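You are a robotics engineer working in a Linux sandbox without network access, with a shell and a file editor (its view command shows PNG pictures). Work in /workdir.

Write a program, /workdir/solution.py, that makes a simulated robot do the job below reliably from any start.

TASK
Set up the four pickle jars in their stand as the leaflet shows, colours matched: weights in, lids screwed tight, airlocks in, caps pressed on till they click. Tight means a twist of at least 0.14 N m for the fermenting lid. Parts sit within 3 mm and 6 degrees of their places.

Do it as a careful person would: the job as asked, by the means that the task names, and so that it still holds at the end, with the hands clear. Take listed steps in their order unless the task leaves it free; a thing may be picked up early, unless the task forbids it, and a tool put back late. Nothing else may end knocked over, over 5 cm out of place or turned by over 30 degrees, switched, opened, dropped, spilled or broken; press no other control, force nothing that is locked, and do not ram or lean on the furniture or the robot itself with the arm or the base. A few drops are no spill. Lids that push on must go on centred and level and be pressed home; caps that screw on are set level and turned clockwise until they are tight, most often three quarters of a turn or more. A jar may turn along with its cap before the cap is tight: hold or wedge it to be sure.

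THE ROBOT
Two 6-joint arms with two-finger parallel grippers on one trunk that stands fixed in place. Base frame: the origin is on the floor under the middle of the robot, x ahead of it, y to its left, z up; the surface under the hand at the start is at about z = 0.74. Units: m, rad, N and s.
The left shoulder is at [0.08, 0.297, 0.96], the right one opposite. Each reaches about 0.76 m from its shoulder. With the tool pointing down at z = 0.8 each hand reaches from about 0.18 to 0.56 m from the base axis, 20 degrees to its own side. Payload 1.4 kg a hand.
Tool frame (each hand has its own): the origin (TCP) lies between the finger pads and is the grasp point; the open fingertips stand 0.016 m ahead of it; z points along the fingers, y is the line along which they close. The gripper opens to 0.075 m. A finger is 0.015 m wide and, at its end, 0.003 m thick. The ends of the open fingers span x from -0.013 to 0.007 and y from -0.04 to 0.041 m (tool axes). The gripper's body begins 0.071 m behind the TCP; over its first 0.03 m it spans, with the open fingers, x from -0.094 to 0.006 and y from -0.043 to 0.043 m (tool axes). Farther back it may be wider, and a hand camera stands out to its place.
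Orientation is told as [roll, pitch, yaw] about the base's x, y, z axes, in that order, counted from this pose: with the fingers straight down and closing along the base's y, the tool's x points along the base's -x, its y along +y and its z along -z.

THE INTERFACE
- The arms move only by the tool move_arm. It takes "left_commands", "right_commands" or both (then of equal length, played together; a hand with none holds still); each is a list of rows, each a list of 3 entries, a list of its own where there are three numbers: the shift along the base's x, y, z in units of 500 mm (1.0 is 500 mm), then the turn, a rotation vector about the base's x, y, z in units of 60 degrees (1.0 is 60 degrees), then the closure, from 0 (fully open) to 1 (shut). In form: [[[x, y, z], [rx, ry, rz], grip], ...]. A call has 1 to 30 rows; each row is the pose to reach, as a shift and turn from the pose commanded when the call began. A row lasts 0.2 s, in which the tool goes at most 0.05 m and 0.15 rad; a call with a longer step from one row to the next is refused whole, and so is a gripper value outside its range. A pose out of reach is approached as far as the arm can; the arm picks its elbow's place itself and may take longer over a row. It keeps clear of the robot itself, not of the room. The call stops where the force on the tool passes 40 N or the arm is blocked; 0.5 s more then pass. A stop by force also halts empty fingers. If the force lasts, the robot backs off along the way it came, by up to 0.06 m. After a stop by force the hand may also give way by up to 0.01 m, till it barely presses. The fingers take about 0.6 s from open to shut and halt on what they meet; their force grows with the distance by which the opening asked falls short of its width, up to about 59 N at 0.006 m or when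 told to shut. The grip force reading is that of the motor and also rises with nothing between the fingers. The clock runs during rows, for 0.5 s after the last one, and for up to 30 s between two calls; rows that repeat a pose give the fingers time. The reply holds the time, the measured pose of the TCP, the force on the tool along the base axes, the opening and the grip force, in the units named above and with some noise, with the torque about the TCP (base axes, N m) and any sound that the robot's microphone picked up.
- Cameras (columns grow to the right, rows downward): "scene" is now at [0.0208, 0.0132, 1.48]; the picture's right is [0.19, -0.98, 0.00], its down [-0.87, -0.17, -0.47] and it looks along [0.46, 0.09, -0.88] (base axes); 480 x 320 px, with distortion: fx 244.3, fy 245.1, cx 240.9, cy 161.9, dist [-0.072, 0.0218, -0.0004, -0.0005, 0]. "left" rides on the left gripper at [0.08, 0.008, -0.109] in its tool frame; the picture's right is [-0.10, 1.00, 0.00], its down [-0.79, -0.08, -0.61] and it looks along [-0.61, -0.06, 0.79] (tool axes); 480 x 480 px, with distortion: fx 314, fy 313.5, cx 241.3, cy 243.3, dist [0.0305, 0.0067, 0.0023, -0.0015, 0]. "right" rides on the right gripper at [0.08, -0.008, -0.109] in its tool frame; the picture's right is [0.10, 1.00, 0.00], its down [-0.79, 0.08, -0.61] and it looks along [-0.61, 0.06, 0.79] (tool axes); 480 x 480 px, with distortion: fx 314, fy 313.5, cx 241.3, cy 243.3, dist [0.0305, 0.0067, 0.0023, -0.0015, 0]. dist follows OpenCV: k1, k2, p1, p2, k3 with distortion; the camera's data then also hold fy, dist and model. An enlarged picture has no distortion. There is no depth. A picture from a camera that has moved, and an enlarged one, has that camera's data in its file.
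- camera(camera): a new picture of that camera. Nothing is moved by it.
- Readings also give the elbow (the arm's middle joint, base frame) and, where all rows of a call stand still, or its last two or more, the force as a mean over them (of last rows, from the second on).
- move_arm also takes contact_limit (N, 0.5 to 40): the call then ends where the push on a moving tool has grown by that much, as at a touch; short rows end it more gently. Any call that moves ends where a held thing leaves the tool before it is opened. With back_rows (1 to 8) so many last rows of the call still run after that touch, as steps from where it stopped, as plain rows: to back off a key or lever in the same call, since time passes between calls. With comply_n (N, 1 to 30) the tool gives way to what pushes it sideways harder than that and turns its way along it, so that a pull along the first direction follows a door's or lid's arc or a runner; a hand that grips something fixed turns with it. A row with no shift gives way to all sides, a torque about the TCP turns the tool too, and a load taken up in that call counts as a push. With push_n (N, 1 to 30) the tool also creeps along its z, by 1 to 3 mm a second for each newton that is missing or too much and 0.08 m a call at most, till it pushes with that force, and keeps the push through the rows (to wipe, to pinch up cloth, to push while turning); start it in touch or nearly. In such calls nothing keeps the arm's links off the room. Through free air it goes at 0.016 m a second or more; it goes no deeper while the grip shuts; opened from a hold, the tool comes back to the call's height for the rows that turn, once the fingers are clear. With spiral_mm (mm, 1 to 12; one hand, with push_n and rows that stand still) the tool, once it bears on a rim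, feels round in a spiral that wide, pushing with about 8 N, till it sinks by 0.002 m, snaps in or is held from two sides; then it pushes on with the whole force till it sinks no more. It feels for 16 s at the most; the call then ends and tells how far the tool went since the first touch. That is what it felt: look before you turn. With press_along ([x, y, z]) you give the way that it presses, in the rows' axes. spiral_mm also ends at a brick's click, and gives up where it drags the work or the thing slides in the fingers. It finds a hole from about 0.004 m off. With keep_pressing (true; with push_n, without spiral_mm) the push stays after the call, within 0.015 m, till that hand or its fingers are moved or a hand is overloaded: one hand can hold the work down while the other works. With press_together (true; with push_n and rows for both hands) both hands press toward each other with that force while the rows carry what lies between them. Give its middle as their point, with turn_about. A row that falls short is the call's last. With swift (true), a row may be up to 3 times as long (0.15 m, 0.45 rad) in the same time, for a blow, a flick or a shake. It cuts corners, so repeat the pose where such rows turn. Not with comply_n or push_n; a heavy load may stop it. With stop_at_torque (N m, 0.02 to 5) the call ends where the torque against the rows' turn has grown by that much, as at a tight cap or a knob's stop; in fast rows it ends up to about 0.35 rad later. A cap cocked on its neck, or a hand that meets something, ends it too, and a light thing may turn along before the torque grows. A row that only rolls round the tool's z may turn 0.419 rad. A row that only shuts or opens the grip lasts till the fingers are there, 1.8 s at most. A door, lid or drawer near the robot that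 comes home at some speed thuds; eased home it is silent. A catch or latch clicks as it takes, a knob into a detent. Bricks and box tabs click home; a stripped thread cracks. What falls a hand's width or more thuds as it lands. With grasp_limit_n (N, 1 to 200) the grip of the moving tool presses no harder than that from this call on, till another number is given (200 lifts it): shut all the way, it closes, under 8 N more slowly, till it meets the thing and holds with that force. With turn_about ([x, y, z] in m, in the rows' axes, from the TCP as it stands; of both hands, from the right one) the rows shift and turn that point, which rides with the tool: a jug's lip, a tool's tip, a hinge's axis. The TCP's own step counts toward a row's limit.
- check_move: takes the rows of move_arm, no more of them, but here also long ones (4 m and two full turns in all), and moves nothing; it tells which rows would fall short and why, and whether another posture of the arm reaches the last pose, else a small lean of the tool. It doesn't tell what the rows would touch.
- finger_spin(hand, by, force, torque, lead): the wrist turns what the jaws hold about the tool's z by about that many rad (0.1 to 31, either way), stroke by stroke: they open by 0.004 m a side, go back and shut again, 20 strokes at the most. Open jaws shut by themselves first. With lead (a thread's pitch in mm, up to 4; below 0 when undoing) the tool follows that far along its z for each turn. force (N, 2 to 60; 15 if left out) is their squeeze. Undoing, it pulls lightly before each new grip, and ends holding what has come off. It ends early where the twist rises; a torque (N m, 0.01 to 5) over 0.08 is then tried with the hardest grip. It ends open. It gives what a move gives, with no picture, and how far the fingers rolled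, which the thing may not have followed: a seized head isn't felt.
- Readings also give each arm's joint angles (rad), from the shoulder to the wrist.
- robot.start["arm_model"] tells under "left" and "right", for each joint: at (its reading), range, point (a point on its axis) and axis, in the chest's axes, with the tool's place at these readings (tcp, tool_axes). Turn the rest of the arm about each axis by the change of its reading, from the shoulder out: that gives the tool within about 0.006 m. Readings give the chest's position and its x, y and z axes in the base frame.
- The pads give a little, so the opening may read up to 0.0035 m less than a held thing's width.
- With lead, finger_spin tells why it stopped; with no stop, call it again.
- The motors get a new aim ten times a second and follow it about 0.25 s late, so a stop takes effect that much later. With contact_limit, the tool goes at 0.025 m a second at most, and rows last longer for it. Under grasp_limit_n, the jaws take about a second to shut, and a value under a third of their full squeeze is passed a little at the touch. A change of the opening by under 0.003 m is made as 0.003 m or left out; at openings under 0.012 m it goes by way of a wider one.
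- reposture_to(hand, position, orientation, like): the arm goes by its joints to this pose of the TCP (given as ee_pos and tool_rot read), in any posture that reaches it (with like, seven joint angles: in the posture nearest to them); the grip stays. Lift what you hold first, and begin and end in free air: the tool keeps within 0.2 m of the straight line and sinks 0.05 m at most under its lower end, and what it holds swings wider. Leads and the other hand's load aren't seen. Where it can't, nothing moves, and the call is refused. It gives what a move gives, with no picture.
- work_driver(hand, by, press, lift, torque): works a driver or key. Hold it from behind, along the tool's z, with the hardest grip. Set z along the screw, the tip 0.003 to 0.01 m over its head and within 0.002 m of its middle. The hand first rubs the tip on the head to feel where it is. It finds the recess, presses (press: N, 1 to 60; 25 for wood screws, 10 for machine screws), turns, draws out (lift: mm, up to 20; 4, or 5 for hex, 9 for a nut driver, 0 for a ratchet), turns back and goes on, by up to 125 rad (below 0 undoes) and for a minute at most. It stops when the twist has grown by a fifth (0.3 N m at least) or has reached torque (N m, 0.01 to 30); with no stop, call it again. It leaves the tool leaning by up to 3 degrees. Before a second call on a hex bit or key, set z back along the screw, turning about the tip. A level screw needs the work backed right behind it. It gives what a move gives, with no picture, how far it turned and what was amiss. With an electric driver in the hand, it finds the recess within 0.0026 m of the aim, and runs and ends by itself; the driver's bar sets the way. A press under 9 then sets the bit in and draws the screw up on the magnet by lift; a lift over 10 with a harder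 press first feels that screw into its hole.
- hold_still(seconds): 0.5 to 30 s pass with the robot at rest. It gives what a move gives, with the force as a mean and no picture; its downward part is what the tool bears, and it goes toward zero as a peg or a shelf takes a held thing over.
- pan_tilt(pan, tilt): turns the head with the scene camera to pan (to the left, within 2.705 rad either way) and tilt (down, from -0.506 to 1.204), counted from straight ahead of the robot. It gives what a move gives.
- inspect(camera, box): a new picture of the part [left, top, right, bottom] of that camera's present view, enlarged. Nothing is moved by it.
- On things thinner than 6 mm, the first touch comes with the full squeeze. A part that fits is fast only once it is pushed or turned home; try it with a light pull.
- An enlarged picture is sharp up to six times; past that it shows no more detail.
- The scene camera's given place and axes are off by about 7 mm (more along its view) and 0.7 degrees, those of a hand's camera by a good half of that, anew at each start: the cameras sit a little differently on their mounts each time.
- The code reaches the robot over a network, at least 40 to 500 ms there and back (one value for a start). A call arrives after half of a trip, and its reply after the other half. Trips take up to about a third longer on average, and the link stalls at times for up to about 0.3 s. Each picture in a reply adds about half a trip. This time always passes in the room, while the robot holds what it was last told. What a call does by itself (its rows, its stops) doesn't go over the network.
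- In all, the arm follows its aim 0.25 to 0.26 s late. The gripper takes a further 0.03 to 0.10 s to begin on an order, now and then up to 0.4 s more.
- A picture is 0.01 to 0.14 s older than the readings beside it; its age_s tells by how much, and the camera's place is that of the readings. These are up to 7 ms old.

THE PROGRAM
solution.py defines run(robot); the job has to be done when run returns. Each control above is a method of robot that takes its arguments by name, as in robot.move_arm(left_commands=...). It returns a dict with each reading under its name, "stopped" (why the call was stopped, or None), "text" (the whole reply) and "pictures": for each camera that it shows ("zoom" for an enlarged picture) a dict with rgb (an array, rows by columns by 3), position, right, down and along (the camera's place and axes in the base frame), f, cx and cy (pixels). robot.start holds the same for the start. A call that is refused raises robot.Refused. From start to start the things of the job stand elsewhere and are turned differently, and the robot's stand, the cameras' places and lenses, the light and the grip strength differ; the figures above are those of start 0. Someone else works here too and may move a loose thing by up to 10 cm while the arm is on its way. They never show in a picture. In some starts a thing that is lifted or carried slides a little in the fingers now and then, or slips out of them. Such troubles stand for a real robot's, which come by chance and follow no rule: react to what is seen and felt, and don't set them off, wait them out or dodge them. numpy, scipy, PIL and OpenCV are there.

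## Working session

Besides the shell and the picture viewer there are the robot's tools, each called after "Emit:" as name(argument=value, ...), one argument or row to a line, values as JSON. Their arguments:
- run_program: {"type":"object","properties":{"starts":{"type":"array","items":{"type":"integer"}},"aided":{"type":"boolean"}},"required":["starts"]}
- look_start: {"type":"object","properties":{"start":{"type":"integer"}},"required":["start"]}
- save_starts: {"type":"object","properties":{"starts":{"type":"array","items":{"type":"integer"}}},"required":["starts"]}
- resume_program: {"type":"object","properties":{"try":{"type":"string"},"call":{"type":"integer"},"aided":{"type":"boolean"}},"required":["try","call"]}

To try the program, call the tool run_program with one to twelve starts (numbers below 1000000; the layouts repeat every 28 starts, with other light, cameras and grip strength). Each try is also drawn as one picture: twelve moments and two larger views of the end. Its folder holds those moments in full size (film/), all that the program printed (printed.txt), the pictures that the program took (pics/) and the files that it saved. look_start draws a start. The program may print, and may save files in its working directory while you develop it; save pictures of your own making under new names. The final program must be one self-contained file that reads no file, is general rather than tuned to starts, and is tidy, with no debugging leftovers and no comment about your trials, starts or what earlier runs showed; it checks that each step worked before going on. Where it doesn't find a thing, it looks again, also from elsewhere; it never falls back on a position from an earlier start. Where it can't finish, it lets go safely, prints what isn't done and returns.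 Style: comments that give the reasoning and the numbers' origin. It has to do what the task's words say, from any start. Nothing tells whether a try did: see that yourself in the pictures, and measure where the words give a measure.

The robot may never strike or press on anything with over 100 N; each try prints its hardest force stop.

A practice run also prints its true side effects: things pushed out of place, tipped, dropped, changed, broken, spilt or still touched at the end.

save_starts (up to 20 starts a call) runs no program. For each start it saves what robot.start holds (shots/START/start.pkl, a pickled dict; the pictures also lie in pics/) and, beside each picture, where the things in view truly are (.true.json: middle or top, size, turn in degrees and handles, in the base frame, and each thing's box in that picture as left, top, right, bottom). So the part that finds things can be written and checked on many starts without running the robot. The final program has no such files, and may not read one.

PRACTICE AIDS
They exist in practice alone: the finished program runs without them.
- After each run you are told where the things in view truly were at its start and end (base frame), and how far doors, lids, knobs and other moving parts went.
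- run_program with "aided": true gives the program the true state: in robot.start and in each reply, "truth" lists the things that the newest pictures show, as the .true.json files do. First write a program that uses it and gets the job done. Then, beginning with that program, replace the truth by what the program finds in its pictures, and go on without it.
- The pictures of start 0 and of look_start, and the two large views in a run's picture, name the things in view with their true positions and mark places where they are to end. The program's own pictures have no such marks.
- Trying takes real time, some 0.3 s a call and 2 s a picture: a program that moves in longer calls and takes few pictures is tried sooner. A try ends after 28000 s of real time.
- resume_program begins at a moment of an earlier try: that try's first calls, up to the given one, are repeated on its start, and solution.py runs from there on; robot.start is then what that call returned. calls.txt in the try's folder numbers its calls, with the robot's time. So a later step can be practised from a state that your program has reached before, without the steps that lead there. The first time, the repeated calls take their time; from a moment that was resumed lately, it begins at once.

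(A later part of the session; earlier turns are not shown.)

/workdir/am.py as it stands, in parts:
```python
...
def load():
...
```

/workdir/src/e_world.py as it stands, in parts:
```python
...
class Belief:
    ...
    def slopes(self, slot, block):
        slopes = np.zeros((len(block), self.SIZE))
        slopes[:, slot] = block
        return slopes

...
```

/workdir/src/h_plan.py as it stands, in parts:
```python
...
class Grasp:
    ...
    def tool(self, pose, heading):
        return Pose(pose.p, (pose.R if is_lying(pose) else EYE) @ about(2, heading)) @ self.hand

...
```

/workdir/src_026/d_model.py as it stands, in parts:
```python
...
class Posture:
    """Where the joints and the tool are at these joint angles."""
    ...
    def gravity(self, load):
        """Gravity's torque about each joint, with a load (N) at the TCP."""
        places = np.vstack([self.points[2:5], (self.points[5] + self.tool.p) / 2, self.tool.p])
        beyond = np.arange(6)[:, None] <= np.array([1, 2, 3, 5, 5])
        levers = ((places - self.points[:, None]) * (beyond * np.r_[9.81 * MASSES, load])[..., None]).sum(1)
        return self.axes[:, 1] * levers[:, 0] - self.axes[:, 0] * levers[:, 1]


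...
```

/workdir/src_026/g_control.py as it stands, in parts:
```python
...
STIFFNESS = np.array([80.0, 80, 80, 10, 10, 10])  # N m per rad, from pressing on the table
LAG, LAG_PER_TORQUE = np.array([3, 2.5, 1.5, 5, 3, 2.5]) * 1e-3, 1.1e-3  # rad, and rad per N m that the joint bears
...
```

```bash
cd /workdir && cat > lagfit.py <<'E'
from sn import *
import glob
for run in sorted(glob.glob('runs/'+sys.argv[1]+'*')):
    R=pickle.load(open(run+'/records.pkl','rb')); D={'left':[],'right':[]}
    for a,b in zip(R,R[1:]):
        if a[1]=='from' and b[1]=='to' and a[8] and np.max(a[7])==0:
            h=a[2]; g=Posture(h,b[3]).gravity(a[6]); D[h].append((a[5][-1]-b[3]-Posture(h,b[3]).slopes(Posture(h,b[3]).tool.p)[2]*a[6]/STIFFNESS,b[6],g,a[4][-1]-b[3],np.abs(a[4][-1]-a[3]),a[6]))
    out=run[14:]
    for h,d in D.items():
        y,w,g,s,m,ld=(np.array(x) for x in zip(*d)); out+=f' | {h[0]}'
        for j in (1,2,3):
            k=(np.abs(w[:,j])==1)&(m[:,j]>0.01)&(ld<1); lag=LAG[j]+LAG_PER_TORQUE*np.abs(g[k,j])
            A=np.c_[w[k,j]*lag,np.abs(g[k,j])*1e-3]; x=np.linalg.lstsq(A,y[k,j],rcond=None)[0]
            out+=f'  f{x[0]:.1f} b{x[1]*np.abs(g[k,j]).mean():+.0f} {np.sqrt(np.mean(s[k,j]**2))*1e3:.0f}>{(y[k,j]-A@x).std()*1e3:.0f}'
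    print(out)
E
python3 lagfit.py 026
```

```text
113 | l  f1.1 b-3 6>5  f1.1 b+0 9>9  f1.1 b+0 7>7 | r  f1.0 b-3 5>4  f0.8 b-0 7>7  f0.9 b+0 6>6
114 | l  f1.0 b-2 5>5  f1.2 b-1 10>9  f1.3 b-1 7>7 | r  f0.9 b-1 5>5  f1.0 b-1 9>9  f1.1 b+3 8>7
115 | l  f1.0 b-0 3>3  f1.1 b-5 7>6  f1.3 b+1 5>5 | r  f1.1 b-2 4>3  f1.2 b-3 6>5  f1.1 b+0 5>5
116 | l  f1.0 b-0 4>4  f0.9 b-1 6>6  f0.9 b-0 5>5 | r  f1.0 b+1 4>4  f1.1 b-4 7>6  f0.9 b+2 5>5
117 | l  f1.1 b+0 4>4  f1.2 b-6 9>7  f1.2 b+2 6>6 | r  f1.1 b-0 4>3  f0.7 b-5 9>6  f0.9 b+2 6>5
118 | l  f0.9 b-2 6>5  f0.6 b-1 10>10  f0.8 b-0 7>7 | r  f1.0 b-7 10>7  f0.9 b+11 17>12  f1.1 b-5 12>9
119 | l  f1.0 b-1 4>4  f1.1 b-1 7>7  f1.1 b-0 6>6 | r  f1.1 b+1 5>5  f1.0 b-2 7>6  f1.1 b-0 6>6
122 | l  f1.0 b-2 4>4  f1.1 b-3 8>7  f1.1 b+2 6>6 | r  f0.9 b-1 4>4  f1.1 b-3 7>7  f1.2 b+0 6>6
123 | l  f1.1 b-2 4>3  f1.1 b-2 7>7  f1.1 b+0 7>6 | r  f1.1 b-6 8>6  f1.1 b+5 13>12  f1.0 b+1 8>7
124 | l  f1.0 b-2 4>4  f1.2 b-1 7>7  f1.4 b-1 6>6 | r  f1.0 b+0 4>4  f1.3 b-5 9>7  f1.2 b+2 7>7
135 | l  f1.0 b+0 4>4  f1.0 b-4 8>7  f1.1 b-1 6>6 | r  f1.0 b+1 4>4  f1.2 b-7 10>8  f1.2 b+3 7>5
139 | l  f1.0 b-1 5>4  f0.9 b+1 9>9  f0.9 b-2 7>7 | r  f1.1 b-4 6>4  f1.0 b+3 9>9  f1.1 b-0 7>7
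```

```bash
cd /workdir && ls && wc -l src/*.py && cat src/h_plan.py
```

```text
am.py
am2.py
am3.py
ba.py
dev.py
devlib.py
dv.py
e1.py
e2.py
e3.py
e4.py
ed.py
ev.py
exp.py
fk.py
flip.py
fr.py
kin.py
lagfit.py
mk.py
mk.sh
mont.py
ov.py
pan.py
pics
rect.py
runs
shots
sn.py
solution.py
src
src_020
src_021
src_026
start0
t1.py
t10.py
t11.py
t12.py
t13.py
t2.py
t3.py
t4.py
t5.py
t6.py
t7.py
t8.py
t9.py
tmp
tr.sh
ts.py
view.py
why.py
x1.py
x2.py
x3.py
x4.py
xf.py
xg.py
xl.py
zv.py
    75 src/a_base.py
   167 src/b_shapes.py
   171 src/c_vision.py
   110 src/d_model.py
   297 src/e_world.py
   426 src/f_survey.py
   183 src/g_control.py
   333 src/h_plan.py
   565 src/i_job.py
  2327 total


# ------------------------------------------------------------------------------------------------
# Planning: which hand takes a thing and how, by way of which free places, and along which path.
# ------------------------------------------------------------------------------------------------

# height: of the grip on the thing; depth: from the fingertip back to the grip; width: what is
# gripped; opening: of the fingers round it; force: of the grip (N); load: the thing's weight (N).
Hold = collections.namedtuple("Hold", "height depth width opening force load tilts")
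HOLD = {"jar": Hold(0.070, 0.016, 0.056, 0.075, 45, 2.4, range(10, 71, 10)),
        "weight": Hold(0.0185, 0.007, 0.014, 0.032, 30, 0.3, range(10, 56, 5)),
        "lid": Hold(0.0105, 0.008, 0.060, 0.075, 30, 0.1, range(10, 56, 5)),
        "airlock": Hold(0.060, 0.012, 0.030, 0.048, 30, 0.1, range(10, 76, 5)),
        "cap": Hold(0.0095, 0.007, 0.036, 0.052, 30, 0.0, range(10, 56, 5))}
# The shut fingertips on a flat thing's top.
TOUCH = {kind: Hold(HEIGHT[kind], 0.0, 0.0, 0.0, 0, 0.0, range(10, 56, 5)) for kind in ("weight", "lid", "cap")}
# With the fingers' very ends, and higher up, a hand reaches farther: heights and depths of such grips.
STRETCH = {"jar": [(0.072, 0.012)], "weight": [(0.0195, 0.004)], "lid": [(0.012, 0.004)],
           "airlock": [(0.068, 0.005), (0.07, 0.0)], "cap": [(0.0105, 0.004)]}
HEADINGS = sorted(np.arange(-105, 106, 15) * DEG, key=abs)  # of the lean, from straight away from the shoulder
SIDEWAYS = np.array([0, 10, -10, 20, -20]) * DEG  # about the axis of a thing that lies on its side
NEAR, WIDE = 0.004, 0.015  # m kept from other things: at a grasp, and on the way
STACK_TOP = {"jar": 0.105, "weight": 0.105, "lid": 0.108, "airlock": 0.18, "cap": 0.185}  # in the stand, over the table
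LIFT = 0.03  # a thing is first lifted this far, and looked at
REGRASP = 3.0  # the cost of setting a thing down on the way, against that of awkward poses
# The robot itself, as the head sees it: the plate, and the arms' feet on it.
TRUNK = [Block((0.08, 0), 0, (0.085, 0.43), 0.87)] + [Block(yaw_axis(hand), 0, (0, 0), 1.0, 0.07) for hand in SIDE]


class Room:
    """All that a hand must keep clear of, but for the things that it is working on."""

    def __init__(self, world, without=(), extra=()):
        table = world.table
        corners = table.middle + (lattice((-1, 1), (-1, 1), [0])[:, :2] * table.half) @ about(2, table.heading)[:2, :2].T
        walls = [Block((0.5, np.sort(corners[:, 1])[1] - 1.025), 0, (2, 1), 3.0),
                 Block((np.sort(corners[:, 0])[2] + 1.0, 0), 0, (1, 2), 3.0)]
        self.blocks = [block_of(thing) for thing in world.known() if thing.holder is None and thing not in without]
        self.blocks += [*filter(None, (world.leaflet, world.rack)), *TRUNK, *walls, *extra]
        self.middle, self.half, self.top, self.radius, heading = (
            np.array([getattr(block, name) for block in self.blocks]) for name in ("middle", "half", "top", "radius", "heading"))
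        self.cos, self.sin = np.cos(heading), np.sin(heading)

    def distances(self, points):
        x, y = points[:, :1] - self.middle[:, 0], points[:, 1:2] - self.middle[:, 1]
        u, v = np.abs(x * self.cos + y * self.sin) - self.half[:, 0], np.abs(y * self.cos - x * self.sin) - self.half[:, 1]
        flat = np.hypot(np.maximum(u, 0), np.maximum(v, 0)) + np.minimum(np.maximum(u, v), 0) - self.radius
        over = points[:, 2:] - self.top
        return (np.hypot(np.maximum(flat, 0), np.maximum(over, 0)) + np.minimum(np.maximum(flat, over), 0)).min(1)

    def clearance(self, arm, tool, width, load=np.zeros((0, 3)), slack=0.0):
        """How far the hand, and the points of its load, stay from all else; -1 if out of reach."""
        posture = arm.posture_for(tool, slack)
        if posture is None:
            return -1.0
        links = np.vstack([arm.base(posture.points[2:5]), tool([-0.044, 0, -0.12])])
        bulk = tool(np.vstack([BODY, CAMERA, BRACKET]))
        distances = self.distances(np.vstack([links, bulk, tool(np.vstack([fingers(round(width, 3)), load]))]))
        return min(distances[:4].min() - LINK_RADIUS, distances[4:].min(), bulk[:, 2].min() - TABLE_Z)


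@functools.lru_cache(None)
def fingers(width):
    return np.vstack([finger_points(width, side) for side in (1, -1)])


class Grasp:
    """A hand's hold on a round thing. The fingers close square to its axis and lean from it by tilt.
    Only a firm hold is good for fitting; the others just bring a thing to a better place."""

    def __init__(self, arm, kind, tilt, hold, firm=True, roll=0.0):
        self.arm, self.kind, self.tilt, self.hold, self.firm = arm, kind, tilt, hold, firm
        self.point = np.array([0.004, 0, 0.016]) + hold.depth * np.array([-0.3, 0, -0.95])  # up the finger's middle
        R = leaning(0.0, tilt) @ about(2, roll)
        self.hand = Pose(UP * hold.height - R @ self.point, R)  # the tool in the thing's frame, at heading 0

    def __repr__(self):
        return f"{self.arm.hand} {self.tilt / DEG:.0f}"

    def as_held(self):
        """The same hold, as the thing truly sits in the fingers."""
        held, hand = copy.copy(self), self.arm.held.local.inv()
        held.hand = Pose(R=about(2, np.arctan2(*hand.R[:2, 1]))) @ hand
        return held

    def tool(self, pose, heading):
        return Pose(pose.p, (pose.R if is_lying(pose) else EYE) @ about(2, heading)) @ self.hand

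    def rise(self, pose):
        """How far above the grasp the fingertips pass over the thing, with 12 mm to spare."""
        top = RADIUS[self.kind] if is_lying(pose) else HEIGHT[self.kind] - self.hold.height
        return top + self.hold.depth + 0.012

    def best(self, room, pose):
        """The cost and the tool's pose of the best way to have this hold on a thing at pose."""
        offset = pose.p - yaw_axis(self.arm.hand)
        away = np.pi * (self.tilt < 0) if is_lying(pose) else np.arctan2(offset[1], offset[0])
        best, slack = (np.inf, None), 0.0 if self.firm else 0.03
        for turn in SIDEWAYS if is_lying(pose) else HEADINGS:
            tool = self.tool(pose, away + turn)
            # Least awkward: the wrist right over the grip (at 10 degrees), and little sway in it.
            cost = ((np.arccos(-tool.z[2]) - 10 * DEG) / (50 * DEG)) ** 2 + (turn / (70 * DEG)) ** 2
            cost += 0 if self.firm else 3 - 200 * min(self.hold.depth, 0.005)
            if cost > best[0] or tool(fingers(self.hold.opening))[:, 2].min() < TABLE_Z - 0.001:
                continue
            gap = min(room.clearance(self.arm, tool, self.hold.opening, slack=slack), 0.03)
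            if gap > NEAR and room.clearance(self.arm, tool.moved(UP * self.rise(pose)), self.hold.opening, slack=slack) > NEAR:
                cost += (0.007 / gap) ** 2 + min(4.0, (0.4 / (self.arm.posture_for(tool, slack).q[2] - 0.2)) ** 2)
                best = min(best, (cost, tool), key=lambda each: each[0])
        return best

    def sweep(self, room, pose):
        """The widest run of headings, the anticlockwise end first, through which this hold can turn a thing."""
        offset = pose.p - yaw_axis(self.arm.hand)
        headings = np.arctan2(offset[1], offset[0]) + np.arange(90, -91, -5) * DEG
        free = [room.clearance(self.arm, tool, self.hold.opening, slack=-0.1) > 0.008
                and self.arm.posture_for(tool.moved(UP * (self.rise(pose) + 0.01)), 0.0) is not None
                for tool in (self.tool(pose, heading) for heading in headings)]
        runs = [[heading for heading, _ in run] for ok, run in itertools.groupby(zip(headings, free), lambda each: each[1]) if ok]
        return max(runs, key=len, default=[])


def polar(arm, tool):
    """A tool's pose as distance, bearing and height about the arm's yaw axis, and three angles."""
    offset = tool.p - yaw_axis(arm.hand)
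    bearing = np.arctan2(offset[1], offset[0])
    angles = Rotation.from_matrix(about(2, -bearing) @ tool.R @ TOOL_DOWN).as_euler("ZXY")
    return np.r_[norm(offset[:2]), bearing, tool.p[2], angles]


def from_polar(arm, values):
    out, bearing, height, heading, roll, pitch = values
    return Pose(yaw_axis(arm.hand) * [1, 1, 0] + about(2, bearing) @ [out, 0, height],
                about(2, bearing + heading) @ about(0, roll) @ about(1, pitch) @ TOOL_DOWN)


def find_path(room, arm, start, goal, width, load):
    """Tool poses, a row each: up, round the yaw axis (which keeps a load upright) and down. Or None."""
    def steps(a, b, pace):
        return max(norm(np.r_[b[0] - a[0], (b[1] - a[1]) * max(a[0], b[0]), b[2] - a[2]]) / pace,
                   norm(b[3:] - a[3:] + [b[1] - a[1], 0, 0]) / (3 * pace))

    def clear(a, b, least):
        count = int(steps(a, b, 0.012)) + 2
        return all(room.clearance(arm, from_polar(arm, a + part * (b - a)), width, load, 0.055) > least
                   for part in np.linspace(0, 1, count)[:0:-1])

    def exits(tool, height):
        """Where the tool can rise to. Far out it has to draw in or to lean more; close by, to move out."""
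        end, least = polar(arm, tool), min(WIDE, max(room.clearance(arm, tool, width, load, 0.055), 0.0) - 0.003)
        overs = [np.r_[end[0] + np.clip(0.25 - end[0], -pull, pull), end[1], max(end[2], height), end[3:5], end[5] - lean * DEG]
                 for lean in (0, 10, 20) for pull in (0, 0.015, 0.04, 0.1, 0.2)]
        overs.sort(key=lambda over: arm.is_stretched(from_polar(arm, over)))
        return list(itertools.islice((over for over in overs if clear(end, over, least)), 3))

    for height in min(start.p[2], goal.p[2]) + np.arange(0.01, 0.33, 0.03):
        for over in itertools.product(exits(start, height), exits(goal, height)):
            if clear(*over, WIDE - 0.0031):
                corners = [polar(arm, start), *over, polar(arm, goal)]
                return [from_polar(arm, a + part * (b - a)) for a, b in zip(corners, corners[1:]) if steps(a, b, 1) > 1e-4
                        for part in eased(steps(a, b, 0.03))]
    return None


# One carry: the tool's pose at each end, where the thing is to be then, and whether that is its place.
Leg = collections.namedtuple("Leg", "cost grasp pick put pose final")


class Planner:
    def __init__(self, world):
        self.world = world
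        self.tried = []  # things and grasps since the last step that went well
        self.vetted = {}  # where each thing lay when it was found to stay within reach

    def distrust(self, thing, grasp):
        return sum(other is thing and used.arm is grasp.arm and abs(used.tilt - grasp.tilt) < 8 * DEG for other, used in self.tried)

    def tries(self, thing):
        return sum(other is thing for other, _ in self.tried)

    def grasps(self, kind, hold=None, **options):
        hold = hold or HOLD[kind]
        return [Grasp(arm, kind, tilt * DEG, hold, **options) for arm in self.world.arms.values() for tilt in hold.tilts]

    def all_grasps(self, thing):
        """The usual holds on a thing, those at full stretch, and any others that its state calls for."""
        kind, usual = thing.kind, HOLD[thing.kind]
        grasps = self.grasps(kind)
        for height, depth in STRETCH[kind]:
            tilts = usual.tilts[-1] + np.array([-5, -2.5, 0, 1.5])
            grasps += self.grasps(kind, usual._replace(height=height, depth=depth, tilts=tuple(tilts)), firm=False)
        grasps += self.grasps(kind, usual._replace(tilts=(0, -10, -20)), firm=False)  # for things close to the robot
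        if is_lying(thing.pose):  # it is gripped from above, so the lean from its axis is near a right angle
            tilts = tuple(side * tilt for side in (1, -1) for tilt in range(30, 151, 15))
            for height in (usual.height, 0.55 * HEIGHT[kind]):
                grasps += self.grasps(kind, usual._replace(height=height, depth=0.007, tilts=tilts), firm=False)
        if thing.holder:
            thing.holder.grasp = thing.holder.grasp.as_held()
            grasps.append(thing.holder.grasp)
        return grasps

    def choices(self, grasps, room, pose):
        found = {grasp: grasp.best(room, pose) for grasp in grasps}
        return {grasp: each for grasp, each in found.items() if each[1] is not None}

    def starts(self, thing, grasps):
        """The ways to take a thing, or the one in which it is held."""
        if thing.holder:
            return {thing.holder.grasp: (0.0, thing.holder.tool)}
        found = self.choices(grasps, Room(self.world, [thing]), thing.pose)
        return {grasp: (cost + 0.5 * self.distrust(thing, grasp), tool) for grasp, (cost, tool) in found.items()}

    def cheapest(self, thing, legs):
        """The cheapest of these legs for which there is a way, or None."""
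        room = Room(self.world, [thing])
        for leg in sorted(legs, key=lambda leg: leg.cost)[:8]:
            load = (leg.pick.inv() @ thing.pose)(envelope(thing.kind))
            start = leg.pick if thing.holder else leg.pick.moved(UP * LIFT)
            if find_path(room, leg.grasp.arm, start, leg.put.moved(UP * 0.045), leg.grasp.hold.width, load) is not None:
                return leg
        return None

    def later_room(self, thing):
        """The room when this thing's turn comes: the earlier kinds are off the table and in the stand."""
        kinds, world = list(STACK_TOP), self.world
        gone = [other for kind in kinds[:kinds.index(thing.kind) + 1] for other in world.known(kind)]
        stacks = [Block(world.stand.pose([x, 0, 0]), 0, (0, 0), TABLE_Z + top, RADIUS[kind])
                  for x in POCKET_X.values() for kind, top in list(STACK_TOP.items())[:kinds.index(thing.kind) + 1]]
        return Room(world, gone, stacks)

    def hemmed_in(self, kind):
        """Things of later kinds that could not be taken any more from behind the filled stand."""
        kinds = list(STACK_TOP)
        for thing in (thing for later in kinds[kinds.index(kind) + 1:] for thing in self.world.known(later)):
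            if thing.seat is None and norm(self.vetted.get(thing, 0) - thing.pose.p) > 0.01:
                if self.choices(self.all_grasps(thing), self.later_room(thing), thing.pose):
                    self.vetted[thing] = thing.pose.p
                else:
                    yield thing

    def in_the_way(self, thing):
        """Neighbours, still where they were found, without which a thing could be taken."""
        grasps = self.all_grasps(thing)
        return [other for other in self.world.parts() if other is not thing and not other.seat and not other.set_aside
                and norm(other.middle - thing.middle) < 0.25
                and self.choices(grasps, Room(self.world, [thing, other]), thing.pose)]

    def rake(self, thing):
        """A flat thing that can't be gripped is drawn, under the shut fingertips, to where it can be.
        With the camera rolled aside they reach 35 mm farther than a grip."""
        if thing.kind not in TOUCH or thing.holder or is_lying(thing.pose):
            return None
        room, grasps, legs = Room(self.world, [thing]), self.grasps(thing.kind), []
        tips = [grasp for roll in (-90, 0, 90) for grasp in self.grasps(thing.kind, TOUCH[thing.kind], roll=roll * DEG)]
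        starts = self.starts(thing, tips)
        for heading in np.arange(90, 271, 30) * DEG:
            shifts = np.outer(np.arange(0.01, 0.13, 0.01), about(2, heading)[:, 0])
            shifts = list(itertools.takewhile(lambda shift: room.distances(thing.pose.p + shift[None]) > RADIUS[thing.kind] + NEAR, shifts))
            # It is drawn 10 mm farther than it has to be, since it may slip.
            enough = next((i + 2 for i, shift in enumerate(shifts[:-1]) if self.choices(grasps, room, thing.pose.moved(shift))), 0)
            for grasp, (cost, tool) in starts.items() if enough else []:
                if all(room.clearance(grasp.arm, tool.moved(shift), 0.0) > NEAR for shift in shifts[:enough]):
                    shift = shifts[enough - 1]
                    legs.append(Leg(cost + 20 * norm(shift), grasp, tool, tool.moved(shift), thing.pose.moved(shift), False))
        return min(legs, key=lambda leg: leg.cost, default=None)

    def turning(self, lid):
        """A grasp that can turn a seated lid by long strokes, and their headings. Upright, it can push harder."""
        room = Room(self.world, self.world.stack(lid.seat))
        sweeps = {grasp: grasp.sweep(room, Pose(lid.pose.p)) for grasp in self.grasps("lid")}
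        merits = {grasp: min(len(sweep), 26) - grasp.tilt / (2 * DEG) - 10 * self.distrust(lid, grasp)
                  for grasp, sweep in sweeps.items() if len(sweep) >= 6}
        if not merits:
            raise NoWay(f"no hand has room to turn the {lid}")
        grasp = max(merits, key=merits.get)
        return grasp, sweeps[grasp]

    def pressing(self, cap):
        """A way to set the shut fingertips on a seated cap, and the tool's pose."""
        found = self.choices(self.grasps("cap", TOUCH["cap"]), Room(self.world, self.world.stack(cap.seat)), cap.pose)
        if not found:
            raise NoWay("no hand has room to press the cap")
        grasp = min(found, key=lambda grasp: found[grasp][0] + 0.5 * self.distrust(cap, grasp))
        return grasp, found[grasp][1]

    def aside(self, thing):
        """A carry to a free place from which the thing can be taken in its turn."""
        grasps, room, later = self.all_grasps(thing), Room(self.world, [thing]), self.later_room(thing)
        starts, legs = self.starts(thing, grasps), []
        for pose in self.free_places(thing, room) if starts else []:
            rest = min((cost for cost, _ in self.choices(grasps, later, pose).values()), default=None)
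            if rest is not None and (thing.holder or norm(pose.p - thing.pose.p) > 0.06):
                legs += [Leg(starts[grasp][0] + cost + rest, grasp, starts[grasp][1], tool, pose, False)
                         for grasp, (cost, tool) in self.choices(starts, room, pose).items()]
        return self.cheapest(thing, legs)

    def free_places(self, thing, room):
        """Poses on bare table, well apart, the roomiest and handiest first."""
        points = lattice(np.arange(0.26, 0.66, 0.015), np.arange(-0.45, 0.46, 0.015), [TABLE_Z])
        size = HEIGHT[thing.kind] / 2 if is_lying(thing.pose) else RADIUS[thing.kind]
        gaps = np.minimum(room.distances(points), -self.world.table.outside(points)) - size
        merit = np.minimum(gaps, 0.06) - 0.1 * np.linalg.norm(points[:, :2] - (0.36, 0), axis=1)
        places = []
        for point in points[[i for i in np.argsort(-merit) if gaps[i] > 0.018]]:
            if len(places) < 14 and all(norm(point - other) > 0.055 for other in places):
                places.append(point)
        poses = [Pose(point) for point in places]
        if is_lying(thing.pose):
            poses += [lying(point, heading, thing.kind) for point in places[:6] for heading in np.arange(0, 360, 45) * DEG]
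        return poses

    def direct(self, starts, ends, goal):
        return [Leg(starts[grasp][0] + cost, grasp, starts[grasp][1], tool, goal, True)
                for grasp, (cost, tool) in ends.items() if grasp in starts]

    def indirect(self, thing, grasps, starts, ends):
        """First legs of the ways that set the thing down once or twice."""
        room = Room(self.world, [thing])
        places = [(pose, self.choices(grasps, room, pose)) for pose in self.free_places(thing, room)]
        onward = {grasp: cost for grasp, (cost, _) in ends.items()}  # with this grasp, what is left to pay
        legs = []
        for _ in range(2):
            later = dict(onward)
            for pose, holds in places:
                rest = REGRASP + min((cost + onward.get(grasp, np.inf) for grasp, (cost, _) in holds.items()), default=np.inf)
                for grasp, (cost, tool) in holds.items():
                    later[grasp] = min(later.get(grasp, np.inf), cost + rest)
                    if grasp in starts and rest < np.inf:
                        legs.append(Leg(starts[grasp][0] + cost + rest, grasp, starts[grasp][1], tool, pose, False))
            if legs:
                break
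            onward = later
        return legs
```

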